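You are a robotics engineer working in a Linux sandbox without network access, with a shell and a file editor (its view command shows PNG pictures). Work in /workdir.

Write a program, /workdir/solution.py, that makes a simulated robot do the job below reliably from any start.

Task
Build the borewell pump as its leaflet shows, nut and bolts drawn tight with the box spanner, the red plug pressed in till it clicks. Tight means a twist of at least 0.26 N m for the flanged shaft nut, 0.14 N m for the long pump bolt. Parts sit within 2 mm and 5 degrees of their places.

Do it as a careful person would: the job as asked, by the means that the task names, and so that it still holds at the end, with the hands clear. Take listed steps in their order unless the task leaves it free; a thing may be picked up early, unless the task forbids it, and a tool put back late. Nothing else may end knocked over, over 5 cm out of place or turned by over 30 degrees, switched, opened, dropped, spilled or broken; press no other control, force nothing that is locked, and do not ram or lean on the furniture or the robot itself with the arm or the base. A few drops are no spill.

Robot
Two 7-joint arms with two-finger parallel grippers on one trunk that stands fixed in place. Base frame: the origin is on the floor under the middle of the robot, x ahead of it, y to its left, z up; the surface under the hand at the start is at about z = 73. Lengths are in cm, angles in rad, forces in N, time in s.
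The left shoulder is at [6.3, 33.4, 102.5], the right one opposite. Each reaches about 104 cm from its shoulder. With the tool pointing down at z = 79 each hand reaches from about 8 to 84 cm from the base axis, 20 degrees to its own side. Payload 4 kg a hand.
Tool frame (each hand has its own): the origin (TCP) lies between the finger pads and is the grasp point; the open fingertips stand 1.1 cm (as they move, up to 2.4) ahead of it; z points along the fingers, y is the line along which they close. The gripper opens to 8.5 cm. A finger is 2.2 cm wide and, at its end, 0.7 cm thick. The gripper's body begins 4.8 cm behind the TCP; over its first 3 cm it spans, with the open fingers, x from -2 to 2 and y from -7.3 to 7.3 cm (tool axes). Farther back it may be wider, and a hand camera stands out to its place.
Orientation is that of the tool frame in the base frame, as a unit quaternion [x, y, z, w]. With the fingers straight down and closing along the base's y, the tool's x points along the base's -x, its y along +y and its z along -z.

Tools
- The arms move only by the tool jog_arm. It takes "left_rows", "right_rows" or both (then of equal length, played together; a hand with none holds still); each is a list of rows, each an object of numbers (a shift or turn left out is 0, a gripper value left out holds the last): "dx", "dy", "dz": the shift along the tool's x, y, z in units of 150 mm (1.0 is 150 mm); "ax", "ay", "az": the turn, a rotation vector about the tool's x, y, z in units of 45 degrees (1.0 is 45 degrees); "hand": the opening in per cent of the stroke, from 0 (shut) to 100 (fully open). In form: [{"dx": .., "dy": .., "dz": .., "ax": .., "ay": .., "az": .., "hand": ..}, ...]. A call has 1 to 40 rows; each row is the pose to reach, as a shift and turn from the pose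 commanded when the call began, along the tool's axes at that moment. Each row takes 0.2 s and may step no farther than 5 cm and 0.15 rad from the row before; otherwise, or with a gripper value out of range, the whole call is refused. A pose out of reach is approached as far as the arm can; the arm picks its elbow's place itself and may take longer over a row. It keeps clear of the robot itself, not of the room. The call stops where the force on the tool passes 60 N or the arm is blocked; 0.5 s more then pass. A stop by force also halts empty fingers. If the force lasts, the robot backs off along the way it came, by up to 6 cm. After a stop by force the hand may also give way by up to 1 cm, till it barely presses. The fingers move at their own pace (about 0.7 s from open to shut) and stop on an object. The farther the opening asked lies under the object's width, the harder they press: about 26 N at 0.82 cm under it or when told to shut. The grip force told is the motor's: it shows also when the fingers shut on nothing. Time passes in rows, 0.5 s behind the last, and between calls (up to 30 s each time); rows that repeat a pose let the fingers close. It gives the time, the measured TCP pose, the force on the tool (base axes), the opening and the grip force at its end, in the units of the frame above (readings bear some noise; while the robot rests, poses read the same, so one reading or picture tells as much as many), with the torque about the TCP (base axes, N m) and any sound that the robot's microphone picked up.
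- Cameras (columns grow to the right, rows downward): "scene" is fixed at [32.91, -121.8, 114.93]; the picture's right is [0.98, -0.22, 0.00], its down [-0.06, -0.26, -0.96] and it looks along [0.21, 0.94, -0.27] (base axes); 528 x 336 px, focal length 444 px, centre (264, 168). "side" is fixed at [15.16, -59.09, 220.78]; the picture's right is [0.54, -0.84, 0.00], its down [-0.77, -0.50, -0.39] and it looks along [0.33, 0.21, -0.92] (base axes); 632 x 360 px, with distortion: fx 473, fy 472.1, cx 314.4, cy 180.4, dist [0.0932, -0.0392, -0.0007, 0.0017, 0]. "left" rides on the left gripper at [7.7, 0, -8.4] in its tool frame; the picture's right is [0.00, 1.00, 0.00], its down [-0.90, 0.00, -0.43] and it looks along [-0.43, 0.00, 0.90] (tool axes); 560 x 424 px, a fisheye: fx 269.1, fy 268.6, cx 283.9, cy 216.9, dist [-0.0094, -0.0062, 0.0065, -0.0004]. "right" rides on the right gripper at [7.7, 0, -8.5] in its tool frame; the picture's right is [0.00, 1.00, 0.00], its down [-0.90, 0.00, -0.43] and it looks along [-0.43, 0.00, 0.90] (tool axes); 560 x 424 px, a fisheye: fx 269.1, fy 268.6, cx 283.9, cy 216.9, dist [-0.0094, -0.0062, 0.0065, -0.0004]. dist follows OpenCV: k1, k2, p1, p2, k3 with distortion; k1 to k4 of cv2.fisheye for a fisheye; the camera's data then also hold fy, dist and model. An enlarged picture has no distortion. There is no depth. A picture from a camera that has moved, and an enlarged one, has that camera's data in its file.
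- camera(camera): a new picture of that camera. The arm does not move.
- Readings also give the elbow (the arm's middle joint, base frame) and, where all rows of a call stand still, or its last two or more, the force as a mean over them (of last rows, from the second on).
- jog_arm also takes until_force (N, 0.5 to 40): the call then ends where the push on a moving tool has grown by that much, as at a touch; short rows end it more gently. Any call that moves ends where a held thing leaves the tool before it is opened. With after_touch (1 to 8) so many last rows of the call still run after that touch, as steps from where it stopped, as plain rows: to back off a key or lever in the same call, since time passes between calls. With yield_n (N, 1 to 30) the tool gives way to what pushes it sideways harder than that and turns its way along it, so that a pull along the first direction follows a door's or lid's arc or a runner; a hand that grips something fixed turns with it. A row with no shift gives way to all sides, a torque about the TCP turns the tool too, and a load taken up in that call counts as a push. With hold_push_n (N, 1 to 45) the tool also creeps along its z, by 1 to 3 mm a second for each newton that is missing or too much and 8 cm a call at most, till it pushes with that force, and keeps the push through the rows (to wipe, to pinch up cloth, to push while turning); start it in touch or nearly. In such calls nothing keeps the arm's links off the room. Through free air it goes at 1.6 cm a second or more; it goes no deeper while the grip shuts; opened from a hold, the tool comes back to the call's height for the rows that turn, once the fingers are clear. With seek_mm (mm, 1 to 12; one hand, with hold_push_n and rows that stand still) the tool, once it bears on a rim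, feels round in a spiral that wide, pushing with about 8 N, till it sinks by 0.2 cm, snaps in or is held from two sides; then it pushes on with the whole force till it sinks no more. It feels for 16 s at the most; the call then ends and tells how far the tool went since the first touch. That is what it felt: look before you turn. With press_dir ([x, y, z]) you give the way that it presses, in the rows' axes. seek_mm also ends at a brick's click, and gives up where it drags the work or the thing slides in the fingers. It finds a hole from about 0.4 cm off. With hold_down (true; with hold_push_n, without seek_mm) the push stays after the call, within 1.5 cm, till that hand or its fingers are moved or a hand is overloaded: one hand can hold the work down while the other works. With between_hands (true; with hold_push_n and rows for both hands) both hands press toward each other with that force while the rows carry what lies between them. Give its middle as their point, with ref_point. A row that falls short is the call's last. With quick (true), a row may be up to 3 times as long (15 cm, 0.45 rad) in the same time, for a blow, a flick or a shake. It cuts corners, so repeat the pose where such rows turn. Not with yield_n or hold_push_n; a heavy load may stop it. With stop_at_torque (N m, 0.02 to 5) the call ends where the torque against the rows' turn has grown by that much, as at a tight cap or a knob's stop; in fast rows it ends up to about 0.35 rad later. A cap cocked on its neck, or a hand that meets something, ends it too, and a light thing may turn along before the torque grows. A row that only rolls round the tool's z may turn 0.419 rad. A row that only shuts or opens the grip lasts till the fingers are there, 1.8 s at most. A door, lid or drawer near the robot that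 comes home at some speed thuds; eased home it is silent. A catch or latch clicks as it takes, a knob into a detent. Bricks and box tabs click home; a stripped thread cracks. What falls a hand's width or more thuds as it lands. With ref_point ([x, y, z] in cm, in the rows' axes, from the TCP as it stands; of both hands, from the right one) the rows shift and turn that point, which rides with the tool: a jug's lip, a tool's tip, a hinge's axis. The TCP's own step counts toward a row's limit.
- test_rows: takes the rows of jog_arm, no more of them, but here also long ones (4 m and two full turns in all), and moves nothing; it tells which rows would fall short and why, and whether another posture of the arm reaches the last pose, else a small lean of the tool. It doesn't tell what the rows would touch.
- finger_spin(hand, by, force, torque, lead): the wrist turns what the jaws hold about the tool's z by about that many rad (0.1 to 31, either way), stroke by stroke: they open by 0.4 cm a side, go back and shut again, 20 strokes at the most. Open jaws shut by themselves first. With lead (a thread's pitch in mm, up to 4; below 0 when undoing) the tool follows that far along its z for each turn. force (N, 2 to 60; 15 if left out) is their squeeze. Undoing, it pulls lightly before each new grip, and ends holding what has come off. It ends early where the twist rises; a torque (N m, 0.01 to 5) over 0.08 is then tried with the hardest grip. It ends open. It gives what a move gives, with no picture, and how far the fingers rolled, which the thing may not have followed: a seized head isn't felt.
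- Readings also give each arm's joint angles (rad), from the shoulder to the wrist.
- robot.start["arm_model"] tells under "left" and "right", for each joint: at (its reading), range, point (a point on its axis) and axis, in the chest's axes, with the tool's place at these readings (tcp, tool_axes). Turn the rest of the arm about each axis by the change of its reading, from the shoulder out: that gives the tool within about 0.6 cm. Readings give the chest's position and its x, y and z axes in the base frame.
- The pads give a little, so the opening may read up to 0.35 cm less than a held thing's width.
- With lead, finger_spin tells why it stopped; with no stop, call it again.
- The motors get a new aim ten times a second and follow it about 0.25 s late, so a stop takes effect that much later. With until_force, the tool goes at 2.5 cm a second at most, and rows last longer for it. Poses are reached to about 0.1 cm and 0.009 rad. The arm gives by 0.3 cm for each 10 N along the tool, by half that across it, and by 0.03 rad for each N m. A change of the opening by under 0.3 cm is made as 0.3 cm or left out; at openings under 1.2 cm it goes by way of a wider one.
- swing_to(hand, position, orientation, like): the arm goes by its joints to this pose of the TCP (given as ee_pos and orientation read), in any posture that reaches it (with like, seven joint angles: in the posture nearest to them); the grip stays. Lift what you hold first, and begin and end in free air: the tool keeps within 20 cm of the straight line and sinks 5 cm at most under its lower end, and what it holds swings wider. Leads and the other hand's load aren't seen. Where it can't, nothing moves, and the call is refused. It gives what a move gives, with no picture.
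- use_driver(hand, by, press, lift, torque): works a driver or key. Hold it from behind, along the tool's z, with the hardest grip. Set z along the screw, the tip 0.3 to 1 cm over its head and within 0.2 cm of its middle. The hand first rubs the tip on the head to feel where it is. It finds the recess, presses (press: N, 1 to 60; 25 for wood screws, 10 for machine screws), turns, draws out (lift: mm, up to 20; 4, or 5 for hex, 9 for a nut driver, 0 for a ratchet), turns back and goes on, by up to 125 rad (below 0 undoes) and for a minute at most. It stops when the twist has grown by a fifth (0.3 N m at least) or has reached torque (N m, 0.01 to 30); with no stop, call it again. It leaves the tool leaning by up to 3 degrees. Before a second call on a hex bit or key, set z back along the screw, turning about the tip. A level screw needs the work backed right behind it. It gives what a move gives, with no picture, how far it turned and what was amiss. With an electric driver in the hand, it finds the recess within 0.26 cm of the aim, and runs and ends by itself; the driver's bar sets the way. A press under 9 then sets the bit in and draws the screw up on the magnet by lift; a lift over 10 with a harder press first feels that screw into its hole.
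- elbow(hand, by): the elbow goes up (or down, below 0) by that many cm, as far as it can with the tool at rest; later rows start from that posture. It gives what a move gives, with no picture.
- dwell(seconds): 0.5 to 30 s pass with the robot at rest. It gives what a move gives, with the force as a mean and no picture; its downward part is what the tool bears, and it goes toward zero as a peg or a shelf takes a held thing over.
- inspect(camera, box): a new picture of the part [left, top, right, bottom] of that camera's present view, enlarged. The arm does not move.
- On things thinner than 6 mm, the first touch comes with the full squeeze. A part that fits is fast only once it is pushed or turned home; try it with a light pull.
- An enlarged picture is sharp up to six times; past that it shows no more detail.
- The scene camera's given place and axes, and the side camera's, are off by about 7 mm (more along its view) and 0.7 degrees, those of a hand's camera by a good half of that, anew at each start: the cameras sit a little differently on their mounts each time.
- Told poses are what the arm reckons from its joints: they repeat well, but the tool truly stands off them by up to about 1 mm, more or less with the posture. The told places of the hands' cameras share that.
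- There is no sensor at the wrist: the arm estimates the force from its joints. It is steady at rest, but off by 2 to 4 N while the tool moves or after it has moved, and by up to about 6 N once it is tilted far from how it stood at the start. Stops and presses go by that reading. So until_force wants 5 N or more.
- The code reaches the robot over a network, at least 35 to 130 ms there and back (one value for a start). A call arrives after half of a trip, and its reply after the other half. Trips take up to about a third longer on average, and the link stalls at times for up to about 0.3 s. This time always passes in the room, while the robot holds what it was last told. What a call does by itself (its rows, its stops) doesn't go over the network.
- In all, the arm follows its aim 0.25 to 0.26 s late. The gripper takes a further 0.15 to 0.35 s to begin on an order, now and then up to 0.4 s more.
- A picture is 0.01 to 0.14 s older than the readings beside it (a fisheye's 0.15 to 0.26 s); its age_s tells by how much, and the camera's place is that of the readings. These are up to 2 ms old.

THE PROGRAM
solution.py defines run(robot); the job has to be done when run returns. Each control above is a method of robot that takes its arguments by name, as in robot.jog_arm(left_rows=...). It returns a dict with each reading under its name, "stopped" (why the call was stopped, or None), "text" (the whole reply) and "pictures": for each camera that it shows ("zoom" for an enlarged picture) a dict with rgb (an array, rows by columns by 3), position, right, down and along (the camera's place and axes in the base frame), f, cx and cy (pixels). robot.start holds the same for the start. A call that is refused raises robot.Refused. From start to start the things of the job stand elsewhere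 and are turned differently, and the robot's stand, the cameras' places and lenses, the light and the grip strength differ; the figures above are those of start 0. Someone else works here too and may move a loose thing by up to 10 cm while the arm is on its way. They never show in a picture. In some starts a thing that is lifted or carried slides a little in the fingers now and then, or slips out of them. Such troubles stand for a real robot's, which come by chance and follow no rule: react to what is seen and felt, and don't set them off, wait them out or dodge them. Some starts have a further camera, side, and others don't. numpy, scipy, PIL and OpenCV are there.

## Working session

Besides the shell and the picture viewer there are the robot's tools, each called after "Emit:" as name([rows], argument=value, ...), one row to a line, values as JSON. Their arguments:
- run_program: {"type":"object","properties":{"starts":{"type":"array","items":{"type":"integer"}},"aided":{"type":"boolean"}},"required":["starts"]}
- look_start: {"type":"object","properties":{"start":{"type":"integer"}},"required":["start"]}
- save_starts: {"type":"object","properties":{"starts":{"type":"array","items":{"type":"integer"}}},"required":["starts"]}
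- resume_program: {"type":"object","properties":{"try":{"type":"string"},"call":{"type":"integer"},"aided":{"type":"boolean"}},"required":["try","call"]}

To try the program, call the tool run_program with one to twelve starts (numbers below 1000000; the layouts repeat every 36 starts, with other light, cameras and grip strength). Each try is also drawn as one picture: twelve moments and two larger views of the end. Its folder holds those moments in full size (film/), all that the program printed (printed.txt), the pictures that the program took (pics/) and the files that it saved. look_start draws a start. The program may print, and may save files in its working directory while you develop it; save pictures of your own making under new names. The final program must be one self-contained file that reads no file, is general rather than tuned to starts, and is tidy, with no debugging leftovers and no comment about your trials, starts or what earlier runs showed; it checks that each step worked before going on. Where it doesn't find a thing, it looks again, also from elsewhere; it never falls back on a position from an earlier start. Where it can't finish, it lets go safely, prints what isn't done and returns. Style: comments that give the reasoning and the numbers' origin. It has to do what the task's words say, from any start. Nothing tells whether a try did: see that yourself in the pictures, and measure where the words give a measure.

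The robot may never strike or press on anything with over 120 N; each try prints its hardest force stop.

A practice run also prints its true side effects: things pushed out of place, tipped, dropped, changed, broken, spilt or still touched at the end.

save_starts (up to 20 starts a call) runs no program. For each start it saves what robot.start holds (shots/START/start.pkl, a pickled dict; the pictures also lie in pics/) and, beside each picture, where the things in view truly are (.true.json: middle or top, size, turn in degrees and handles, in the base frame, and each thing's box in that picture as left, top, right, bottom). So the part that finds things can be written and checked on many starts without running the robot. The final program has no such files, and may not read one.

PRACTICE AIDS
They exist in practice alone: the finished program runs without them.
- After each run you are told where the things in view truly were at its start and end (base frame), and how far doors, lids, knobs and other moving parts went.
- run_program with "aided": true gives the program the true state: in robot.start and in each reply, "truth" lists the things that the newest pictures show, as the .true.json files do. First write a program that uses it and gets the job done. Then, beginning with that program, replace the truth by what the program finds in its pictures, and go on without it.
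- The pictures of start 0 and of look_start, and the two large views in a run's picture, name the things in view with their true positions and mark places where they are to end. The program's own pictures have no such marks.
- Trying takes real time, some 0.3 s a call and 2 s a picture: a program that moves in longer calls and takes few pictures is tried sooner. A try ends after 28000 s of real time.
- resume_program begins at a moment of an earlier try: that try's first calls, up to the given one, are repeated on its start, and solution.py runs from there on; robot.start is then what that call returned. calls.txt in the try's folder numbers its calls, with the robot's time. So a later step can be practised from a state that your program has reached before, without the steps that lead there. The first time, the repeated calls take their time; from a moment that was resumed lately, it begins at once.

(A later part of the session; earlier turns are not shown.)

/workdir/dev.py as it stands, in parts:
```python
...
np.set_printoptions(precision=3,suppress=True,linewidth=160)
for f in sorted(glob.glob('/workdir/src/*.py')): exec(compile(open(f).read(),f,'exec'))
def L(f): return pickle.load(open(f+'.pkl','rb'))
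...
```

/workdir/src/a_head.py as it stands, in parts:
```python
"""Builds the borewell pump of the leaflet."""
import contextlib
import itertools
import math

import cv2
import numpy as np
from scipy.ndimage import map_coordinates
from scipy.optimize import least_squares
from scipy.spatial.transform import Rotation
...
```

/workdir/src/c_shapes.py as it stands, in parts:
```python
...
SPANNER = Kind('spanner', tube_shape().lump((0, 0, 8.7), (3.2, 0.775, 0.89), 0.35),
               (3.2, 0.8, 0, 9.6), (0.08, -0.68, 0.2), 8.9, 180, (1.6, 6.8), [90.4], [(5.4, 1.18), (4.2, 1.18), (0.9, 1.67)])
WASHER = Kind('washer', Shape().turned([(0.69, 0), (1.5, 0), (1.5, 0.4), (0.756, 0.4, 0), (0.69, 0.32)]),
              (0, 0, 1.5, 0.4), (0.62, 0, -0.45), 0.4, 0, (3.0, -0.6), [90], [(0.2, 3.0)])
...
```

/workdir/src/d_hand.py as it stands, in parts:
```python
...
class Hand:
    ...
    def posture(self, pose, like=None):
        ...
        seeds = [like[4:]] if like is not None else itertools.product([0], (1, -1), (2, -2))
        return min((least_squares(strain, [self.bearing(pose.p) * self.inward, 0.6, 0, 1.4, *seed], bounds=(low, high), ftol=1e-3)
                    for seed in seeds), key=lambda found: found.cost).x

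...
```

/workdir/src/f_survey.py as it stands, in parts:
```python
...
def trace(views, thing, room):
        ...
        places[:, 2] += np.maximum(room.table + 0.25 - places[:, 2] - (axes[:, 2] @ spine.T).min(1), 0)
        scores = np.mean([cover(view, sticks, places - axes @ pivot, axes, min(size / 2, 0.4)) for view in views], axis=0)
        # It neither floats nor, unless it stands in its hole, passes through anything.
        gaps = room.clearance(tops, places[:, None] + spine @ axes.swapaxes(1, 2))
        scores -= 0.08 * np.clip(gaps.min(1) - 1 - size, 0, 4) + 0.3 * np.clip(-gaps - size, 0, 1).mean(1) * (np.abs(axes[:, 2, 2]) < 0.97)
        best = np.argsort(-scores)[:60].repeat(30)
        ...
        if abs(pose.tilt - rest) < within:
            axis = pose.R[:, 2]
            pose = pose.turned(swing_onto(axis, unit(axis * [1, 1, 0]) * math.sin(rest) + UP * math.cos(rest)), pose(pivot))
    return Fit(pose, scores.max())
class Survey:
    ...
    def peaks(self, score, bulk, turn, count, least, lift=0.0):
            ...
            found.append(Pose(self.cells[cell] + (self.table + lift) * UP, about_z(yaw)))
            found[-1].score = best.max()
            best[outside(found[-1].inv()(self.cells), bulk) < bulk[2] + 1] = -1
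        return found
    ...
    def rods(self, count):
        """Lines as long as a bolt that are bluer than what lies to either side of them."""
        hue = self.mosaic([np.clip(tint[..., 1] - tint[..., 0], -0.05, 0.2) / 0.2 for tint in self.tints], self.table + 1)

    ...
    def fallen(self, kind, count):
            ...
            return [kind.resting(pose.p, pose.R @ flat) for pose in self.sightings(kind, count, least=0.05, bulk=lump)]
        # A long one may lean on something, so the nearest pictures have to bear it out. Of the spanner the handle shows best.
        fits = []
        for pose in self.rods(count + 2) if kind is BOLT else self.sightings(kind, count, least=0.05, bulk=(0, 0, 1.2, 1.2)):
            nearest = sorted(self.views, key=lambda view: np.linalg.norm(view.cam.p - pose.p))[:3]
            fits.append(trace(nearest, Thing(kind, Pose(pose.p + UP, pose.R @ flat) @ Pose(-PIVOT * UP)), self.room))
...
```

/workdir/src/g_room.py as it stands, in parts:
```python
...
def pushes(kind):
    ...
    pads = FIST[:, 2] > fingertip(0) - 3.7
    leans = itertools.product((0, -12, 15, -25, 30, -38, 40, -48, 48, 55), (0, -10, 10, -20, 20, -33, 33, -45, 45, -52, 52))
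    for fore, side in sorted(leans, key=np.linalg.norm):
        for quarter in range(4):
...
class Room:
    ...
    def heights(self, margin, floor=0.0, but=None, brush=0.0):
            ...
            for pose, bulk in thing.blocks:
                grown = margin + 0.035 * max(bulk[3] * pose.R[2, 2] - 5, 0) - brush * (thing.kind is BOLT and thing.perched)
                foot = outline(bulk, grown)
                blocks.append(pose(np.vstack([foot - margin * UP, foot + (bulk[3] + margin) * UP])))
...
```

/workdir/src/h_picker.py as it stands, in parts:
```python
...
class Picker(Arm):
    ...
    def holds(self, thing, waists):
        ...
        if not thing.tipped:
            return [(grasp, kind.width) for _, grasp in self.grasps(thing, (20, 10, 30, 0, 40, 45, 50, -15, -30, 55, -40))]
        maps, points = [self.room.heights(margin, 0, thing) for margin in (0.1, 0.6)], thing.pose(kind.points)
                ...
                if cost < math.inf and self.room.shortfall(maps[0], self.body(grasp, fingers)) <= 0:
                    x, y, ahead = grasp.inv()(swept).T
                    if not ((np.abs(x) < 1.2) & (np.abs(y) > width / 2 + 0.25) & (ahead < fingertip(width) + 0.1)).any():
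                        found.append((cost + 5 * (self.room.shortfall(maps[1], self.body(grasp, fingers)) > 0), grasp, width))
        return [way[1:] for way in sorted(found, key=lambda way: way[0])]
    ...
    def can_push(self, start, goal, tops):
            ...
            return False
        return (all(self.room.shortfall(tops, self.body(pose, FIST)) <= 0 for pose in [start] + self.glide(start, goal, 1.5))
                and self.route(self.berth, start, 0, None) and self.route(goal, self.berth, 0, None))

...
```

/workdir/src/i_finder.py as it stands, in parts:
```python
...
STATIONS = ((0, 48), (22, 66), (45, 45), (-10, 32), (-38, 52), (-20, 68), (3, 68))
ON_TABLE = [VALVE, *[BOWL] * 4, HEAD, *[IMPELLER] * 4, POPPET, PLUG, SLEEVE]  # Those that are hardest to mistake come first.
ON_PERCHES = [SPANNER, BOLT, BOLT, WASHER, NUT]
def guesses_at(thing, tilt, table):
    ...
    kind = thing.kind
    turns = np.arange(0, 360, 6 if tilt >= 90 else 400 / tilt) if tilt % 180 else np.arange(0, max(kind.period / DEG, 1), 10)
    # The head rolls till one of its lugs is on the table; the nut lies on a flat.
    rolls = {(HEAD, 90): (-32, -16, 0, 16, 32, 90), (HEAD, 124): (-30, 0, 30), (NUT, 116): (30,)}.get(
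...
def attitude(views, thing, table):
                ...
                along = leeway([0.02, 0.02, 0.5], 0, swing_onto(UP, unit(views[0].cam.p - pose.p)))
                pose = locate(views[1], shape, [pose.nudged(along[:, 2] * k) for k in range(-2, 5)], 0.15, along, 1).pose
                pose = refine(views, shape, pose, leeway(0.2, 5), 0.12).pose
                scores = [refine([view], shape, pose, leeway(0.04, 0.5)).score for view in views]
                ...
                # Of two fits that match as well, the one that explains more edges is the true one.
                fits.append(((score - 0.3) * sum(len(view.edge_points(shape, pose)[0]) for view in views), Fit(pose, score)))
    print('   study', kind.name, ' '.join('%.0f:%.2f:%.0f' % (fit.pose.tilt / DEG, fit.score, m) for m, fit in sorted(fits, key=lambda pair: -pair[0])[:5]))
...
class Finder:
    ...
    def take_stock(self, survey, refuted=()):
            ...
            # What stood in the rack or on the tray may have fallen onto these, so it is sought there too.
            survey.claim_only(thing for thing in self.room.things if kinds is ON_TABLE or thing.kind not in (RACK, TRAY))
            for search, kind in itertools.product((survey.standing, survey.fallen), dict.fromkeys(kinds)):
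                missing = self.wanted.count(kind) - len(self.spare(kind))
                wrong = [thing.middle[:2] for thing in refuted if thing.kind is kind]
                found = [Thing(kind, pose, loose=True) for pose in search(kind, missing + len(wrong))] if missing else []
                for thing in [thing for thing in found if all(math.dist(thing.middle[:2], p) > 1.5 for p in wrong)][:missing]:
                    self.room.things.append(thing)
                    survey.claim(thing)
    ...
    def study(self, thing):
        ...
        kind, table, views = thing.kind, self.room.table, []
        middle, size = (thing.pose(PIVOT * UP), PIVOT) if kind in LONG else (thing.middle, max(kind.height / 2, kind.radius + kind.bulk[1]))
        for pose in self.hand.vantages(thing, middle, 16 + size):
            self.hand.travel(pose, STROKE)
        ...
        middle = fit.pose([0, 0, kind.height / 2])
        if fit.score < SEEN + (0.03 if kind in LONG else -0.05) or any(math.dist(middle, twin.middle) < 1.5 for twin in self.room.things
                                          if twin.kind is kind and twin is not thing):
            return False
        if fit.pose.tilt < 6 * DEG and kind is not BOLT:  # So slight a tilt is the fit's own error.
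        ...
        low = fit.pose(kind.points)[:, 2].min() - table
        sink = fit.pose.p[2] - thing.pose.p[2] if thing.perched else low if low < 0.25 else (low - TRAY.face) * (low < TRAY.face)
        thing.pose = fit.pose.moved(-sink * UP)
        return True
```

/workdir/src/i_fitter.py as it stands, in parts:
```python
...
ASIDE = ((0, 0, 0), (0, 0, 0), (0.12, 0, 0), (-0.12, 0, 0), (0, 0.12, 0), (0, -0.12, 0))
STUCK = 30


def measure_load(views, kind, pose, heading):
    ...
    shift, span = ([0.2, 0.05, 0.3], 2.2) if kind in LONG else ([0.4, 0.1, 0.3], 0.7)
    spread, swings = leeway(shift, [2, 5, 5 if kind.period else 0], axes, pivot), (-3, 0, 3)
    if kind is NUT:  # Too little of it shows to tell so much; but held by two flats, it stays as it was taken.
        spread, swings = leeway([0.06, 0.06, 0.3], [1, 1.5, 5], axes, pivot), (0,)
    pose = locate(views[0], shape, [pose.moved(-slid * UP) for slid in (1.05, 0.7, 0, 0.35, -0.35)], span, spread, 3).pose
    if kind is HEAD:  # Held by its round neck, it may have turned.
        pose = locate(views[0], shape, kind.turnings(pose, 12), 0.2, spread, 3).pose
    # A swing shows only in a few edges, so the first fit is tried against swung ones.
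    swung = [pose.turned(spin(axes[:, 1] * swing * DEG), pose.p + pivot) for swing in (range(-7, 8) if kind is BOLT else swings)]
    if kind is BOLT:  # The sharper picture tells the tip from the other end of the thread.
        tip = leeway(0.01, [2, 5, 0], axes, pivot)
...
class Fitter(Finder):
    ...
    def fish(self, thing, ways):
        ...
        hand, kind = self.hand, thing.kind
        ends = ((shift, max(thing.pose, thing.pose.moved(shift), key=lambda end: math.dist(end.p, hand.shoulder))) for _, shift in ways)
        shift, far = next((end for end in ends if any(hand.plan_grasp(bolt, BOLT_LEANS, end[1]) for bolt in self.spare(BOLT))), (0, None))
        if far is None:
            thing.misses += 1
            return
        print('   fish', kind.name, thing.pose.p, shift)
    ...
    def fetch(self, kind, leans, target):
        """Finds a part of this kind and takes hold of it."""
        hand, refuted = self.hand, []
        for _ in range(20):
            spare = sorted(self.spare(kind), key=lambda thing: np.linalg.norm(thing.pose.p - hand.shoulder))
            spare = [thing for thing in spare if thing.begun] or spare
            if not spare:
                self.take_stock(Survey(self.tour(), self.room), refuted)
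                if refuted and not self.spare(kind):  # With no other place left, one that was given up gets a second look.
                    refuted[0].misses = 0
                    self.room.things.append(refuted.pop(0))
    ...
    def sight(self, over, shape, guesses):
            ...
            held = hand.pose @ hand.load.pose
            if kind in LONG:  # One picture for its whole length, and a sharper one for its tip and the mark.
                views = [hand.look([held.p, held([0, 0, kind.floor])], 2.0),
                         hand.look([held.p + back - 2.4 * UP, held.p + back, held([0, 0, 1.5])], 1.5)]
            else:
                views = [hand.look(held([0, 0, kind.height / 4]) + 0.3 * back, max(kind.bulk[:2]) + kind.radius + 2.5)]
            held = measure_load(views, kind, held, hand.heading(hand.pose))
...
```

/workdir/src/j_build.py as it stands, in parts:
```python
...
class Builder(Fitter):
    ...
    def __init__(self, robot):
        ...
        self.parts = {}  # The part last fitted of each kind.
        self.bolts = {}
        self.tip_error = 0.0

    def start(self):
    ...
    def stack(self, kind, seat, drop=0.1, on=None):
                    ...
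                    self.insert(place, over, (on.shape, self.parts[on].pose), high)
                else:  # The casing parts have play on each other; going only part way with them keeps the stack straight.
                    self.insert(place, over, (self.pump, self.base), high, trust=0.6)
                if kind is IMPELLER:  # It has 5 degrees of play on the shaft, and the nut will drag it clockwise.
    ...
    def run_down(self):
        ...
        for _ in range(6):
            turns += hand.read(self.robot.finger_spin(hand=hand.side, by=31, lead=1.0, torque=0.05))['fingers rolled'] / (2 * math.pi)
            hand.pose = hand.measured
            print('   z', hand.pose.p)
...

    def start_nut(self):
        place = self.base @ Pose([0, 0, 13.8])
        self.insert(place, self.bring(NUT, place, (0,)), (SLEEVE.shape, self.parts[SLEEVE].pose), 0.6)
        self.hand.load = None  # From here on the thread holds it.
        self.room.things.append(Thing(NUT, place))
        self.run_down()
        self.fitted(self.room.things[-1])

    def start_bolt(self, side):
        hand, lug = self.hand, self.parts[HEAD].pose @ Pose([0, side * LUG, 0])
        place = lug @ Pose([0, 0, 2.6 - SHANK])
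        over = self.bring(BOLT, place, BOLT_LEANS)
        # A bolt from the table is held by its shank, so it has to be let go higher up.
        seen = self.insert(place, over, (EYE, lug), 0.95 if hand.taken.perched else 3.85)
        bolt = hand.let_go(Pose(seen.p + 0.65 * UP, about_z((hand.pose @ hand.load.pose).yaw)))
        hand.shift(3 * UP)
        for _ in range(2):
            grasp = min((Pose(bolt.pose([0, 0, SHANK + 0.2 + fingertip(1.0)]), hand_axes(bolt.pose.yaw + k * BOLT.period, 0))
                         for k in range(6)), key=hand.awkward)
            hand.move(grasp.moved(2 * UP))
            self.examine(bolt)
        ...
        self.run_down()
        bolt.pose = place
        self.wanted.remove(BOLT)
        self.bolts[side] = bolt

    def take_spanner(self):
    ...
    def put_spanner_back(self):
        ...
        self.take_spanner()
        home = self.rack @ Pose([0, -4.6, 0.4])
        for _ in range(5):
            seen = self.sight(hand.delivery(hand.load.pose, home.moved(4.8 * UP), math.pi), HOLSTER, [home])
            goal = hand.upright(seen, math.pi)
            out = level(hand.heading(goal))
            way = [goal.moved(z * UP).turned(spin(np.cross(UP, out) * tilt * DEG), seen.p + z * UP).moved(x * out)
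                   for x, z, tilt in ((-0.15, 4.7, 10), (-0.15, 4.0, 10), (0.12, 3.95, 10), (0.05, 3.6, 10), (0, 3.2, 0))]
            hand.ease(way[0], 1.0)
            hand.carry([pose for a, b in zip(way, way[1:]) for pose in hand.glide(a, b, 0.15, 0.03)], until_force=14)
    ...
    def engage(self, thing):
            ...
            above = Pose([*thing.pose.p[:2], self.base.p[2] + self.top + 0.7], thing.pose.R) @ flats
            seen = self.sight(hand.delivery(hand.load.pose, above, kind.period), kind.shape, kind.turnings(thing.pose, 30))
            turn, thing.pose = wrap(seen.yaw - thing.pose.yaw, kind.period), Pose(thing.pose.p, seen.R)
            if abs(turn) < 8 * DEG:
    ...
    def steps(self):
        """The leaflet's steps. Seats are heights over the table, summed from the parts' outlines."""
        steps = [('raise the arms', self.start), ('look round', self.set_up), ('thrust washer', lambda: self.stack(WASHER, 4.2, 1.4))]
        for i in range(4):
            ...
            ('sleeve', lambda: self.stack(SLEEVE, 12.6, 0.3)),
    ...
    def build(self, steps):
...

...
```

```bash
cd /workdir && cat > tw.py <<'E'
import sys,re,glob
for d in sorted(glob.glob('runs/%03d_*'%int(sys.argv[1]))):
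    cur=[];out=[]
    for l in open(d+'/log.txt'):
        m=re.match(r'\s+turn (\d+) twist (\S+) \((\S+)\) spread (\S+)',l)
        if m: cur.append((int(m[1]),float(m[2]),float(m[4])))
        if l.startswith('== tighten'):
            if cur: out.append('%d:'%len(cur)+' '.join('%.2f'%c[1] for c in cur[-4:])+' s%.2f'%cur[-1][2])
            cur=[]
    print(d[9:].ljust(9),' | '.join(out))
E
python3 tw.py 61
```

```text
start10   11:0.66 0.66 0.05 0.86 s0.08 | 12:0.39 0.42 0.70 0.81 s0.08 | 18:0.04 0.54 0.80 0.76 s0.08
start11   10:0.86 0.84 0.99 1.04 s0.08 | 8:0.62 0.55 0.88 0.91 s0.08 | 35:0.32 0.23 0.33 1.27 s0.24
start12   10:0.54 0.59 0.98 1.02 s0.08 | 8:0.49 0.64 0.61 0.65 s0.08 | 23:0.61 0.70 0.59 1.00 s0.08
start13   9:0.37 0.43 0.64 0.81 s0.16 | 13:0.41 0.56 0.53 0.64 s0.08 | 17:0.59 0.00 0.67 0.58 s0.08
start16   7:0.57 0.55 0.65 0.81 s0.07 | 9:0.49 0.51 0.74 0.79 s0.07 | 19:0.45 0.64 0.59 0.92 s0.13
start19   8:0.34 0.44 0.46 0.68 s0.06 | 6:0.19 0.26 0.37 0.68 s0.06 | 20:0.44 0.61 0.58 0.66 s0.06
start25   7:0.28 0.21 0.55 0.71 s0.07 | 9:0.65 0.59 0.44 0.73 s0.10 | 32:0.65 0.59 0.63 0.70 s0.10
start3    9:0.35 0.52 0.62 0.75 s0.08 | 7:0.49 0.65 0.53 0.79 s0.08 | 35:0.30 0.24 0.38 1.05 s0.29
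start4    12:0.06 0.67 1.07 0.87 s0.07 | 13:-0.02 0.68 0.64 0.65 s0.07 | 23:0.82 0.89 1.00 1.08 s0.07
start5    9:0.55 0.28 0.64 0.95 s0.20 | 10:0.46 0.65 0.53 0.75 s0.07 | 20:0.26 0.64 0.68 0.62 s0.07
start6    9:0.34 0.21 0.37 0.66 s0.08 | 9:0.42 0.55 0.91 0.84 s0.12 | 21:0.49 0.70 0.58 0.90 s0.12
start7    7:0.41 0.58 0.52 0.66 s0.08 | 7:0.32 0.54 0.61 0.61 s0.05 | 13:0.47 0.32 0.22 0.50 s0.05
```

```bash
cd /workdir && cat > ex15.py <<'E'

@guarded
def run(robot):
    f=restore(robot,_CK); hand=f.hand
    for k in range(6):
        if f.engage(f.bolts[1]): break
    start, axis, idle, width = hand.pose, (hand.pose @ hand.load.pose).p, hand.torque[2], hand.width
    for turn in range(3,100,3):
        hand.ease(start.turned(about_z(-turn * DEG), axis))
        twist, spread = hand.torque[2] - idle, hand.width - width
        say('turn', turn, 'twist %.2f spread %.2f' % (twist, spread))
        if twist>0.42: break
E
grep "^== tighten the second" runs/061_start3/log.txt; ./rs.sh 61.3 631 ex15.py
```

```text
== tighten the second bolt at call 631 t 1662
2265 solution.py
runs/061_start3
```

Emit:
resume_program(try="061_start3", call=631)

```text
start 3: the program ran to its end; ended at 1685 s after 21 calls; force stops 0; side effects: bw spanner is still touched; picture: runs/062_start3/film.png
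truly, at the start (base frame, cm): fibre thrust washer middle [63.7, -8.8, 74.7], turned -90.0 degrees; black stage impeller middle [39.5, -33.9, 74.0], turned -161.0 degrees; cream diffuser bowl middle [33.8, -52.5, 74.2], turned 55.0 degrees; black stage impeller middle [45.3, 8.7, 74.0], turned -5.0 degrees; cream diffuser bowl middle [62.9, -46.7, 74.2], turned -102.0 degrees; black stage impeller middle [48.0, -25.2, 74.0], turned -23.0 degrees; cream diffuser bowl middle [42.9, -42.7, 74.2], turned -33.0 degrees; black stage impeller middle [53.3, -5.1, 74.0], turned 174.0 degrees; cream diffuser bowl middle [47.1, -65.3, 74.2], turned -49.0 degrees; bronze shaft sleeve middle [52.2, -15.2, 73.6], turned -99.0 degrees; grey valve body middle [70.0, -35.0, 74.9], turned -175.0 degrees; blue valve poppet middle [70.8, -24.1, 74.3], turned -152.0 degrees; brass discharge head middle [62.3, -72.6, 75.1], turned -27.0 degrees; flanged shaft nut middle [63.7, -13.5, 74.7], turned -90.0 degrees; long pump bolt middle [71.8, -0.5, 81.7], turned -90.0 degrees; long pump bolt middle [72.2, -4.6, 81.7], turned -90.0 degrees
truly, at the end (base frame, cm): fibre thrust washer middle [57.5, -30.0, 77.4], turned -84.0 degrees; black stage impeller middle [57.5, -30.0, 78.6], turned 148.0 degrees; cream diffuser bowl middle [57.5, -30.0, 78.8], turned 95.0 degrees; black stage impeller middle [57.5, -30.0, 84.6], turned -32.0 degrees; cream diffuser bowl middle [57.5, -30.0, 84.8], turned -67.0 degrees; black stage impeller middle [57.5, -30.0, 80.6], turned -33.0 degrees; cream diffuser bowl middle [57.5, -30.0, 80.8], turned -14.0 degrees; black stage impeller middle [57.5, -30.0, 82.6], turned 143.0 degrees; cream diffuser bowl middle [57.5, -30.0, 82.8], turned -10.0 degrees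; bronze shaft sleeve middle [57.5, -30.0, 86.2], turned -113.0 degrees; grey valve body middle [57.5, -30.0, 87.5], turned -170.0 degrees; blue valve poppet middle [57.5, -30.0, 89.6], turned -156.0 degrees; brass discharge head middle [57.5, -30.0, 91.1], turned 90.0 degrees; flanged shaft nut middle [57.5, -30.0, 87.3], turned -127.0 degrees; long pump bolt middle [57.5, -34.0, 84.2], turned -142.0 degrees; long pump bolt middle [57.5, -26.0, 84.2], turned 157.0 degrees
turn 3 twist -0.07 spread 0.00
turn 6 twist -0.06 spread 0.00
turn 9 twist 0.05 spread 0.00
turn 12 twist 0.57 spread 0.04
```

```bash
cd /workdir && python3 - <<'E'
import re,glob
from sub import sub
for f in sorted(glob.glob('src/*.py')):
    out=[]
    for l in open(f).read().split('\n'):
        if re.search(r"print\('   ",l) and '# DBG' not in l: l+='  # DBG'
        out.append(l)
    open(f,'w').write('\n'.join(out))
sub('f_survey.py',"found[-1].score = best.max()\n","found[-1].score = best.max()  # DBG\n")
sub('j_build.py','''        while steps:
            for attempt in range(5):
                try:
                    steps[0][1]()
                    break
                except Slipped as slip:
                    print('SLIP', slip, self.hand.pose.p)
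                    self.hand.look()
                    if attempt == 4:
                        raise
            mark(self, steps.pop(0)[0])
''','''        """Works through the steps and strikes off each that is done. One that goes wrong is begun
        again with new pictures; a slip counts less than other trouble, since it comes by chance."""
        setbacks = 0
        while steps:
            try:
                steps[0][1]()
            except self.mishaps as mishap:
                print('SLIP' if isinstance(mishap, Slipped) else 'AGAIN ' + _tb.format_exc()[-600:], mishap, self.hand.pose.p)  # DBG
                self.hand.look()  # DBG
                setbacks += 1 if isinstance(mishap, Slipped) else 2
                if setbacks > 5:
                    raise
            else:
                mark(self, steps[0][0])  # DBG
                setbacks = 0
                steps.pop(0)
''')
sub('j_build.py','''        self.bolts = {}
        self.tip_error = 0.0
''','''        self.bolts = {}  # By the side of the pump that they are on.
        self.tip_error = 0.0  # How much higher the spanner's tip is than the camera makes it.

    @property
    def mishaps(self):
        """What can end a step. A ValueError comes of a fit that has nothing to go on."""
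        return Trouble, self.robot.Refused, ValueError
''')
sub('j_build.py','''        except (Trouble, self.robot.Refused) as trouble:
            print(f'The hand could not be taken clear: {trouble}.')''','''        except self.mishaps as mishap:
            print(f'The hand could not be taken clear: {mishap}.')''')
sub('k_run.py','''    except (Trouble, robot.Refused) as trouble:
        print(f'Stopped: {trouble}. Not done: \'''','''    except builder.mishaps as mishap:
        print(f'Stopped: {mishap}. Not done: \'''')
E
cat > fin.sh <<'E'
#!/bin/bash
cd /workdir; cat src/*.py | grep -v '# DBG$' > solution.py; python3 -c "import ast;ast.parse(open('solution.py').read())" && wc -l solution.py
E
chmod +x fin.sh; ./fin.sh; awk 'length>120' solution.py | wc -l; awk 'length>130' solution.py | wc -l;  python3 -m pyflakes solution.py 2>&1 | head; grep -n "print" solution.py; grep -h "plan spanner" runs/06*/log.txt runs/059*/log.txt | awk '{print $4,$6,$8}' | sort -n | uniq -c | tail -8
```

```text
2140 solution.py
35
7
python3.13: No module named pyflakes
2128:            print(f'The hand could not be taken clear: {mishap}.')
2137:        print(f'Stopped: {mishap}. Not done: ' + ', '.join(name for name, _ in steps) + '.')
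2139:        print('The pump is built.')
      2 5.1 -30 156
      1 5.2 -25 163
      9 5.2 -30 157
      2 5.2 -30 158
      2 5.5 -30 161
      1 5.6 -30 162
      1 5.7 -25 165
      2 6.3 -20 142
```

```bash
cd /workdir && python3 - <<'E'
from sub import sub
sub('j_build.py','''        self.room.things.append(Thing(NUT, place))
        self.run_down()
        self.fitted(self.room.things[-1])
''','''        self.room.things.append(Thing(NUT, place))
        self.fitted(self.room.things[-1])
''')
sub('j_build.py','''    def start_nut(self):
''','''    def set_nut(self):
        """Sets the nut on the shaft's end, 6 mm over its seat on the sleeve, and keeps hold of it."""
''')
sub('j_build.py','''    def start_bolt(self, side):
        hand, lug = self.hand, self.parts[HEAD].pose @ Pose([0, side * LUG, 0])
        place = lug @ Pose([0, 0, 2.6 - SHANK])
''','''    def set_bolt(self, side):
        """Puts a bolt through the head's lug on this side; it comes to stand on its thread."""
        hand, lug = self.hand, self.parts[HEAD].pose @ Pose([0, side * LUG, 0])
        place = lug @ Pose([0, 0, 2.6 - SHANK])
''')
sub('j_build.py','''        bolt = hand.let_go(Pose(seen.p + 0.65 * UP, about_z((hand.pose @ hand.load.pose).yaw)))
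        hand.shift(3 * UP)
        for _ in range(2):
''','''        self.bolts[side] = hand.let_go(Pose(seen.p + 0.65 * UP, about_z((hand.pose @ hand.load.pose).yaw)))
        self.wanted.remove(BOLT)

    def spin_bolt(self, side):
        """Takes the bolt's head from straight above, by two flats, and runs it down."""
        hand, bolt = self.hand, self.bolts[side]
        hand.shift(3 * UP)
        for _ in range(2):  # The first look may call for a turn of the hand; then it looks again.
''')
sub('j_build.py','''        bolt.pose = place
        self.wanted.remove(BOLT)
        self.bolts[side] = bolt
''','''        bolt.pose = self.parts[HEAD].pose @ Pose([0, side * LUG, 2.6 - SHANK])
''')
sub('j_build.py','''            ('shaft nut', self.start_nut),
''','''            ('shaft nut', self.set_nut),
            ('run the nut down', self.run_down),
''')
sub('j_build.py','''            ('first bolt', lambda: self.start_bolt(1)),
            ('second bolt', lambda: self.start_bolt(-1)),
''','''            ('first bolt', lambda: self.set_bolt(1)),
            ('run the first bolt down', lambda: self.spin_bolt(1)),
            ('second bolt', lambda: self.set_bolt(-1)),
            ('run the second bolt down', lambda: self.spin_bolt(-1)),
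''')
sub('j_build.py',"set_nut(self):\n        \"\"\"Sets the nut on the shaft's end, 6 mm over its seat on the sleeve, and keeps hold of it.","set_nut(self):\n        \"\"\"Sets the nut on the shaft's end, and keeps hold of it.")
E
cat dev.py | head -40; cat > t17.py <<'E'
exec(open('dev.py').read())
f=CK('61.25',436)
sp=f.spare(SPANNER)[0]; h=f.hand
print(sp.pose.p, sp.pose.yaw/DEG, h.shoulder)
tgt=f.base @ Pose([0, 0, f.top + 0.8])
for d in (-4,-3,-2,0,2):
    t=Thing(SPANNER,Pose(sp.pose.p+[0.11,0.06,0],about_z(d*DEG)@sp.pose.R),True,True)
    f.room.things.remove(sp); f.room.things.append(t)
    print(d,[( '%.1f'%c,round(math.asin(g.R[2,0])/DEG),round((h.heading(g)-h.bearing(g.p))/DEG),bool(h.can_carry(t,g,1.6,h.delivery(g.inv()@t.pose,tgt,SPANNER.period)))) for c,g in h.grasps(t,(-10,-15,-20,-25,-30,-35,-40))])
    f.room.things.remove(t); f.room.things.append(sp)
E
python3 t17.py
```

```text
import pickle, glob, json, sys, os, time
import numpy as np, cv2
np.set_printoptions(precision=3,suppress=True,linewidth=160)
for f in sorted(glob.glob('/workdir/src/*.py')): exec(compile(open(f).read(),f,'exec'))
def L(f): return pickle.load(open(f+'.pkl','rb'))
def overlay(view,shape,pose,gain=1.0,up=1,col=(0,255,0),im=None):
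    if im is None:
        im=(255*(view.rgb/255.)**(1/gain)).astype(np.uint8)
        im=cv2.resize(im,None,fx=up,fy=up,interpolation=cv2.INTER_CUBIC)
    pts,_=view.edge_points(shape,pose)
    for u,v in (view.project(pose(pts))+0.5)*up-0.5:
        cv2.circle(im,(int(round(u*8)),int(round(v*8))),7,col,-1,cv2.LINE_AA,3)
    return im
def tile(ims,cols,out):
    h=max(i.shape[0] for i in ims); w=max(i.shape[1] for i in ims); R=(len(ims)+cols-1)//cols
    S=np.zeros((h*R,w*cols,3),np.uint8)
    for k,i in enumerate(ims): S[(k//cols)*h:(k//cols)*h+i.shape[0],(k%cols)*w:(k%cols)*w+i.shape[1]]=i
    cv2.imwrite(out,S[...,::-1])
def label(im,t): cv2.putText(im,t,(4,14),0,0.5,(255,255,0),1,cv2.LINE_AA); return im
def P6(x): return Pose(x[:3],spin(x[3:]))
def bundle(pics,build,D,poses,pose_of,pose_sig,fix0=None,fix_sig=(.4,.4,.4,.007,.007,.007),dsig=0.15,fixed=(),tool_sig=(.03,.0005),reach=(0.12,0.08,0.05,0.03,0.02,0.02),tools=None,verbose=True):
    "dims D (dict), object poses (list), pose_of[view]; returns D,poses,fix,views"
    keys=[k for k in D if k not in fixed]; D=dict(D); D0=dict(D); fix=fix0 or Pose([0,0,0])
    nv=len(pics); err=[Pose([0,0,0]) for _ in pics]
    sig=np.r_[fix_sig,np.tile(pose_sig,len(poses)) if np.ndim(pose_sig)==1 else np.ravel(pose_sig),np.tile([tool_sig[0]]*3+[tool_sig[1]]*3,nv),[dsig]*len(keys)]
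    tot=np.zeros(len(sig)); views=[View(p,None,*(tools[i] if tools else ())) for i,p in enumerate(pics)]
    def state(x):
        f=fix@P6(x[:6]); ps=[Pose(p.p+x[6+6*i:9+6*i],spin(x[9+6*i:12+6*i])@p.R) for i,p in enumerate(poses)]
        o=6+6*len(poses); es=[e@P6(x[o+6*i:o+6*i+6]) for i,e in enumerate(err)]
        d=dict(D); d.update({k:D[k]+x[o+6*nv+i] for i,k in enumerate(keys)})
        return f,ps,es,d
    for rc in reach:
        s=build(D); obs=[]
        for i,v in enumerate(views):
            v.cam=v.told@fix@err[i]; pose=poses[pose_of[i]]
            idx=np.nonzero(~s.hides(s.off,pose.inv()(v.cam.p))&v.shows(pose(s.pts)))[0]
            R=max(1.6,rc*v.scale(pose(s.pts[idx].mean(0))))
            uv,n=v.normals(pose,s.pts[idx],s.tan[idx]); m,w=v.match(uv,n,R,max(1.0,round(R/2.5)/2))
            obs.append((idx,uv+n*m[:,None],n,w,R/2.5))
        def res(x,dims=False):
[ 77.    -11.     73.386] 3.0 [  6.003 -33.518 102.51 ]
-4 [('5.7', -40, 161, True), ('6.4', -30, 161, True), ('7.0', -35, 161, True)]
-3 [('6.0', -40, 162, True), ('6.6', -30, 162, True), ('7.2', -35, 162, True)]
-2 [('6.2', -40, 163, True), ('6.8', -30, 163, True), ('7.4', -35, 163, True)]
0 [('6.7', -25, 165, True), ('6.8', -40, 165, True), ('7.2', -30, 165, True), ('7.9', -35, 165, True)]
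2 [('6.3', -35, 167, True), ('7.1', -25, 167, True), ('7.3', -40, 167, True), ('7.6', -30, 167, True)]
```

```bash
cd /workdir && python3 - <<'E'
from sub import sub
sub('i_fitter.py','''        hand, refuted = self.hand, []
        for _ in range(20):
''','''        hand, refuted, tours = self.hand, [], self.tours
        for _ in range(20):
''')
sub('i_fitter.py','''            if not spare:
                self.take_stock(''','''            if not spare:
                if self.tours > tours + 6:  # By now it has been sought twice from all places.
                    break
                self.take_stock(''')
E
awk 'length>120 && !/# DBG$/ {print FILENAME":"FNR": "$0}' src/*.py | sed 's/src\///; s/:  */: /' | cut -c1-75
```

```text
c_shapes.py:157: (3.2, 0.8, 0, 9.6), (0.08, -0.68, 0.2), 8.9, 180, (1.6, 6.
d_hand.py:81: return min((least_squares(strain, [self.bearing(pose.p) * sel
f_survey.py:50: scores = np.mean([cover(view, sticks, places - axes @ pivot
f_survey.py:53: scores -= 0.08 * np.clip(gaps.min(1) - 1 - size, 0, 4) + 0.
f_survey.py:63: pose = pose.turned(swing_onto(axis, unit(axis * [1, 1, 0]) 
f_survey.py:164: hue = self.mosaic([np.clip(tint[..., 1] - tint[..., 0], -0
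f_survey.py:181: # A long one may lean on something, so the nearest picture
f_survey.py:183: for pose in self.rods(count + 2) if kind is BOLT else self
g_room.py:41: leans = itertools.product((0, -12, 15, -25, 30, -38, 40, -48,
g_room.py:76: grown = margin + 0.035 * max(bulk[3] * pose.R[2, 2] - 5, 0) -
h_picker.py:73: return [(grasp, kind.width) for _, grasp in self.grasps(thi
h_picker.py:88: if not ((np.abs(x) < 1.2) & (np.abs(y) > width / 2 + 0.25) 
h_picker.py:89: found.append((cost + 5 * (self.room.shortfall(maps[1], self
h_picker.py:170: return (all(self.room.shortfall(tops, self.body(pose, FIST
i_finder.py:9: ON_TABLE = [VALVE, *[BOWL] * 4, HEAD, *[IMPELLER] * 4, POPPE
i_finder.py:16: turns = np.arange(0, 360, 6 if tilt >= 90 else 400 / tilt) 
i_finder.py:40: pose = locate(views[1], shape, [pose.nudged(along[:, 2] * k
i_finder.py:45: fits.append(((score - 0.3) * sum(len(view.edge_points(shape
i_finder.py:109: survey.claim_only(thing for thing in self.room.things if k
i_finder.py:113: found = [Thing(kind, pose, loose=True) for pose in search(
i_finder.py:114: for thing in [thing for thing in found if all(math.dist(th
i_finder.py:142: middle, size = (thing.pose(PIVOT * UP), PIVOT) if kind in 
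i_finder.py:148: if fit.score < SEEN + (0.03 if kind in LONG else -0.05) or
i_finder.py:156: sink = fit.pose.p[2] - thing.pose.p[2] if thing.perched el
i_fitter.py:20: pose = locate(views[0], shape, [pose.moved(-slid * UP) for 
i_fitter.py:24: swung = [pose.turned(spin(axes[:, 1] * swing * DEG), pose.p
i_fitter.py:83: ends = ((shift, max(thing.pose, thing.pose.moved(shift), ke
i_fitter.py:84: shift, far = next((end for end in ends if any(hand.plan_gra
i_fitter.py:170: if refuted and not self.spare(kind):  # With no other plac
j_build.py:81: else:  # The casing parts have play on each other; going onl
j_build.py:100: turns += hand.read(self.robot.finger_spin(hand=hand.side, b
j_build.py:134: grasp = min((Pose(bolt.pose([0, 0, SHANK + 0.2 + fingertip(
j_build.py:157: for x, z, tilt in ((-0.15, 4.7, 10), (-0.15, 4.0, 10), (0.1
j_build.py:171: seen = self.sight(hand.delivery(hand.load.pose, above, kind
j_build.py:231: steps = [('raise the arms', self.start), ('look round', sel
```

```bash
cd /workdir && python3 - <<'E'
from sub import sub
S=sub
S('c_shapes.py','''               (3.2, 0.8, 0, 9.6), (0.08, -0.68, 0.2), 8.9, 180, (1.6, 6.8), [90.4], [(5.4''','''               (3.2, 0.8, 0, 9.6), (0.08, -0.68, 0.2), 8.9, 180, (1.6, 6.8), [90.4],
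               [(5.4''')
S('d_hand.py','''        return min((least_squares(strain, [self.bearing(pose.p) * self.inward, 0.6, 0, 1.4, *seed], bounds=(low, high), ftol=1e-3)
                    for seed in seeds), key=lambda found: found.cost).x''','''        arm = [self.bearing(pose.p) * self.inward, 0.6, 0, 1.4]
        return min((least_squares(strain, [*arm, *seed], bounds=(low, high), ftol=1e-3) for seed in seeds),
                   key=lambda found: found.cost).x''')
S('f_survey.py','''        scores = np.mean([cover(view, sticks, places - axes @ pivot, axes, min(size / 2, 0.4)) for view in views], axis=0)''','''        scores = np.mean([cover(view, sticks, places - axes @ pivot, axes, min(size / 2, 0.4)) for view in views], 0)''')
S('f_survey.py','''        scores -= 0.08 * np.clip(gaps.min(1) - 1 - size, 0, 4) + 0.3 * np.clip(-gaps - size, 0, 1).mean(1) * (np.abs(axes[:, 2, 2]) < 0.97)''','''        scores -= 0.08 * np.clip(gaps.min(1) - 1 - size, 0, 4)
        scores -= 0.3 * np.clip(-gaps - size, 0, 1).mean(1) * (np.abs(axes[:, 2, 2]) < 0.97)''')
S('f_survey.py','''            axis = pose.R[:, 2]
            pose = pose.turned(swing_onto(axis, unit(axis * [1, 1, 0]) * math.sin(rest) + UP * math.cos(rest)), pose(pivot))''','''            axis = unit(pose.R[:, 2] * [1, 1, 0]) * math.sin(rest) + UP * math.cos(rest)
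            pose = pose.turned(swing_onto(pose.R[:, 2], axis), pose(pivot))''')
S('f_survey.py','''        hue = self.mosaic([np.clip(tint[..., 1] - tint[..., 0], -0.05, 0.2) / 0.2 for tint in self.tints], self.table + 1)''','''        blues = [np.clip(tint[..., 1] - tint[..., 0], -0.05, 0.2) / 0.2 for tint in self.tints]
        hue = self.mosaic(blues, self.table + 1)''')
S('f_survey.py','''        # A long one may lean on something, so the nearest pictures have to bear it out. Of the spanner the handle shows best.
        fits = []
        for pose in self.rods(count + 2) if kind is BOLT else self.sightings(kind, count, least=0.05, bulk=(0, 0, 1.2, 1.2)):
''','''        # A long one may lean on something, so the nearest pictures have to bear it out.
        fits, handle = [], (0, 0, 1.2, 1.2)
        for pose in self.rods(count + 2) if kind is BOLT else self.sightings(kind, count, least=0.05, bulk=handle):
''')
S('g_room.py','''    leans = itertools.product((0, -12, 15, -25, 30, -38, 40, -48, 48, 55), (0, -10''','''    leans = itertools.product((0, -12, 15, -25, 30, -38, 40, -48, 48, 55),
                              (0, -10''')
S('g_room.py','''                grown = margin + 0.035 * max(bulk[3] * pose.R[2, 2] - 5, 0) - brush * (thing.kind is BOLT and thing.perched)
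                foot = outline(bulk, grown)''','''                sway = 0.035 * max(bulk[3] * pose.R[2, 2] - 5, 0)
                foot = outline(bulk, margin + sway - brush * (thing.kind is BOLT and thing.perched))''')
S('h_picker.py','''            return [(grasp, kind.width) for _, grasp in self.grasps(thing, (20, 10, 30, 0, 40, 45, 50, -15, -30, 55, -40))]''','''            leans = (20, 10, 30, 0, 40, 45, 50, -15, -30, 55, -40)
            return [(grasp, kind.width) for _, grasp in self.grasps(thing, leans)]''')
S('h_picker.py','''                    x, y, ahead = grasp.inv()(swept).T
                    if not ((np.abs(x) < 1.2) & (np.abs(y) > width / 2 + 0.25) & (ahead < fingertip(width) + 0.1)).any():
                        found.append((cost + 5 * (self.room.shortfall(maps[1], self.body(grasp, fingers)) > 0), grasp, width))''','''                    x, y, z = grasp.inv()(swept).T  # No wider part of the thing may be in the fingers' way.
                    if not ((np.abs(x) < 1.2) & (np.abs(y) > width / 2 + 0.25) & (z < fingertip(width) + 0.1)).any():
                        tight = self.room.shortfall(maps[1], self.body(grasp, fingers)) > 0
                        found.append((cost + 5 * tight, grasp, width))''')
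S('h_picker.py','''        return (all(self.room.shortfall(tops, self.body(pose, FIST)) <= 0 for pose in [start] + self.glide(start, goal, 1.5))
''','''        way = [start] + self.glide(start, goal, 1.5)
        return (all(self.room.shortfall(tops, self.body(pose, FIST)) <= 0 for pose in way)
''')
S('i_finder.py','''ON_TABLE = [VALVE, *[BOWL] * 4, HEAD, *[IMPELLER] * 4, POPPET, PLUG, SLEEVE]  # Those that are hardest to mistake come first.''','''# The parts as they are sought: those that are hardest to mistake come first.
ON_TABLE = [VALVE, *[BOWL] * 4, HEAD, *[IMPELLER] * 4, POPPET, PLUG, SLEEVE]''')
S('i_finder.py','''    turns = np.arange(0, 360, 6 if tilt >= 90 else 400 / tilt) if tilt % 180 else np.arange(0, max(kind.period / DEG, 1), 10)
''','''    if tilt % 180:
        turns = np.arange(0, 360, 6 if tilt >= 90 else 400 / tilt)
    else:
        turns = np.arange(0, max(kind.period / DEG, 1), 10)
''')
S('i_finder.py','''                pose = locate(views[1], shape, [pose.nudged(along[:, 2] * k) for k in range(-2, 5)], 0.15, along, 1).pose
''','''                depths = [pose.nudged(along[:, 2] * k) for k in range(-2, 5)]
                pose = locate(views[1], shape, depths, 0.15, along, 1).pose
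''')
S('i_finder.py','''                fits.append(((score - 0.3) * sum(len(view.edge_points(shape, pose)[0]) for view in views), Fit(pose, score)))''','''                edges = sum(len(view.edge_points(shape, pose)[0]) for view in views)
                fits.append(((score - 0.3) * edges, Fit(pose, score)))''')
S('i_finder.py','''            survey.claim_only(thing for thing in self.room.things if kinds is ON_TABLE or thing.kind not in (RACK, TRAY))
''','''            bare = (RACK, TRAY) if kinds is ON_PERCHES else ()
            survey.claim_only(thing for thing in self.room.things if thing.kind not in bare)
''')
S('i_finder.py','''                found = [Thing(kind, pose, loose=True) for pose in search(kind, missing + len(wrong))] if missing else []
                for thing in [thing for thing in found if all(math.dist(thing.middle[:2], p) > 1.5 for p in wrong)][:missing]:
''','''                if not missing:
                    continue
                found = [Thing(kind, pose, loose=True) for pose in search(kind, missing + len(wrong))]
                found = [thing for thing in found if all(math.dist(thing.middle[:2], p) > 1.5 for p in wrong)]
                for thing in found[:missing]:
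''')
S('i_finder.py','''        middle, size = (thing.pose(PIVOT * UP), PIVOT) if kind in LONG else (thing.middle, max(kind.height / 2, kind.radius + kind.bulk[1]))
''','''        if kind in LONG:
            middle, size = thing.pose(PIVOT * UP), PIVOT
        else:
            middle, size = thing.middle, max(kind.height / 2, kind.radius + kind.bulk[1])
''')
S('i_finder.py','''        if fit.score < SEEN + (0.03 if kind in LONG else -0.05) or any(math.dist(middle, twin.middle) < 1.5 for twin in self.room.things
                                          if twin.kind is kind and twin is not thing):
''','''        twins = (twin for twin in self.room.things if twin.kind is kind and twin is not thing)
        if fit.score < (0.43 if kind in LONG else 0.35) or any(math.dist(middle, twin.middle) < 1.5 for twin in twins):
''')
S('i_finder.py','''        sink = fit.pose.p[2] - thing.pose.p[2] if thing.perched else low if low < 0.25 else (low - TRAY.face) * (low < TRAY.face)
''','''        if thing.perched:
            sink = fit.pose.p[2] - thing.pose.p[2]
        else:
            sink = low if low < 0.25 else min(low - TRAY.face, 0)
''')
S('i_fitter.py','''    pose = locate(views[0], shape, [pose.moved(-slid * UP) for slid in (1.05, 0.7, 0, 0.35, -0.35)], span, spread, 3).pose
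''','''    slid = [pose.moved(-down * UP) for down in (1.05, 0.7, 0, 0.35, -0.35)]
    pose = locate(views[0], shape, slid, span, spread, 3).pose
''')
S('i_fitter.py','''    swung = [pose.turned(spin(axes[:, 1] * swing * DEG), pose.p + pivot) for swing in (range(-7, 8) if kind is BOLT else swings)]
''','''    swung = [pose.turned(spin(axes[:, 1] * swing * DEG), pose.p + pivot) for swing in swings]
''')
S('i_fitter.py','''    spread, swings = leeway(shift, [2, 5, 5 if kind.period else 0], axes, pivot), (-3, 0, 3)
''','''    spread = leeway(shift, [2, 5, 5 if kind.period else 0], axes, pivot)
    swings = range(-7, 8) if kind is BOLT else (-3, 0, 3)
''')
S('i_fitter.py','''        ends = ((shift, max(thing.pose, thing.pose.moved(shift), key=lambda end: math.dist(end.p, hand.shoulder))) for _, shift in ways)
        shift, far = next((end for end in ends if any(hand.plan_grasp(bolt, BOLT_LEANS, end[1]) for bolt in self.spare(BOLT))), (0, None))
        if far is None:
            thing.misses += 1
''','''        for _, shift in ways:
            far = max(thing.pose, thing.pose.moved(shift), key=lambda end: math.dist(end.p, hand.shoulder))
            if any(hand.plan_grasp(bolt, BOLT_LEANS, far) for bolt in self.spare(BOLT)):
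                break
        else:
            thing.misses += 1
''')
S('i_fitter.py','''                if refuted and not self.spare(kind):  # With no other place left, one that was given up gets a second look.
''','''                if refuted and not self.spare(kind):  # With no other place left, a given-up one gets a second look.
''')
S('j_build.py','''                else:  # The casing parts have play on each other; going only part way with them keeps the stack straight.
''','''                else:  # The casing parts have play on each other; following them only part way keeps them straight.
''')
S('j_build.py','''            turns += hand.read(self.robot.finger_spin(hand=hand.side, by=31, lead=1.0, torque=0.05))['fingers rolled'] / (2 * math.pi)
''','''            reply = hand.read(self.robot.finger_spin(hand=hand.side, by=31, lead=1.0, torque=0.05))
            turns += reply['fingers rolled'] / (2 * math.pi)
''')
S('j_build.py','''            grasp = min((Pose(bolt.pose([0, 0, SHANK + 0.2 + fingertip(1.0)]), hand_axes(bolt.pose.yaw + k * BOLT.period, 0))
                         for k in range(6)), key=hand.awkward)
''','''            point = bolt.pose([0, 0, SHANK + 0.2 + fingertip(1.0)])
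            grasps = (Pose(point, hand_axes(bolt.pose.yaw + k * BOLT.period, 0)) for k in range(6))
            grasp = min(grasps, key=hand.awkward)
''')
S('j_build.py','''            way = [goal.moved(z * UP).turned(spin(np.cross(UP, out) * tilt * DEG), seen.p + z * UP).moved(x * out)
                   for x, z, tilt in ((-0.15, 4.7, 10), (-0.15, 4.0, 10), (0.12, 3.95, 10), (0.05, 3.6, 10), (0, 3.2, 0))]
''','''            way = [goal.moved(z * UP).turned(spin(np.cross(UP, out) * tilt * DEG), seen.p + z * UP).moved(x * out)
                   for x, z, tilt in dip]
''')
S('j_build.py','''        home = self.rack @ Pose([0, -4.6, 0.4])
''','''        home = self.rack @ Pose([0, -4.6, 0.4])
        # The tip's way, as shift ahead, height and tilt; the hole's mouth is 4 cm up.
        dip = (-0.15, 4.7, 10), (-0.15, 4.0, 10), (0.12, 3.95, 10), (0.05, 3.6, 10), (0, 3.2, 0)
''')
S('j_build.py','''            seen = self.sight(hand.delivery(hand.load.pose, above, kind.period), kind.shape, kind.turnings(thing.pose, 30))
''','''            over = hand.delivery(hand.load.pose, above, kind.period)
            seen = self.sight(over, kind.shape, kind.turnings(thing.pose, 30))
''')
S('j_build.py','''('look round', self.set_up), ('thrust washer',''','''('look round', self.set_up),
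                 ('thrust washer',''')
S('i_fitter.py','''STUCK = 30
''','''STUCK = 30  # The cost of a push that ends where no hand can take the part; one that does costs under 20.
''')
S('a_head.py','''"""Builds the borewell pump of the leaflet."""
''','''"""Builds the borewell pump of the leaflet.

The right hand's camera does all the seeing. A round of pictures finds the things by their colours.
Each part is then measured from close by, taken, and measured again in the fingers, in one picture
with the place that it goes to; it is lowered by feel, and checked where it sits. Nut and bolts are
run down with the fingers and drawn tight with the box spanner. The left arm only brings out parts
that the right one cannot get at. Lengths are in cm, angles in rad unless a comment says degrees.
"""
''')
E
python3 - <<'E'
import re,glob
fs=sorted(glob.glob('/workdir/src/*.py'))
for i,f in enumerate(fs):
    s=open(f).read().strip('\n')+'\n'
    open(f,'w').write(('\n\n' if i else '')+s)
E
./fin.sh; awk 'length>120' solution.py | wc -l; python3 - <<'E'
import re
s=open('/workdir/solution.py').read(); print(len(re.findall(r'\n\n\n\n',s)))
exec(s); print('ok')
E
./mk.sh dbg.py ex4.py
```

```text
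2190 solution.py
0
0
ok
2317 solution.py
```

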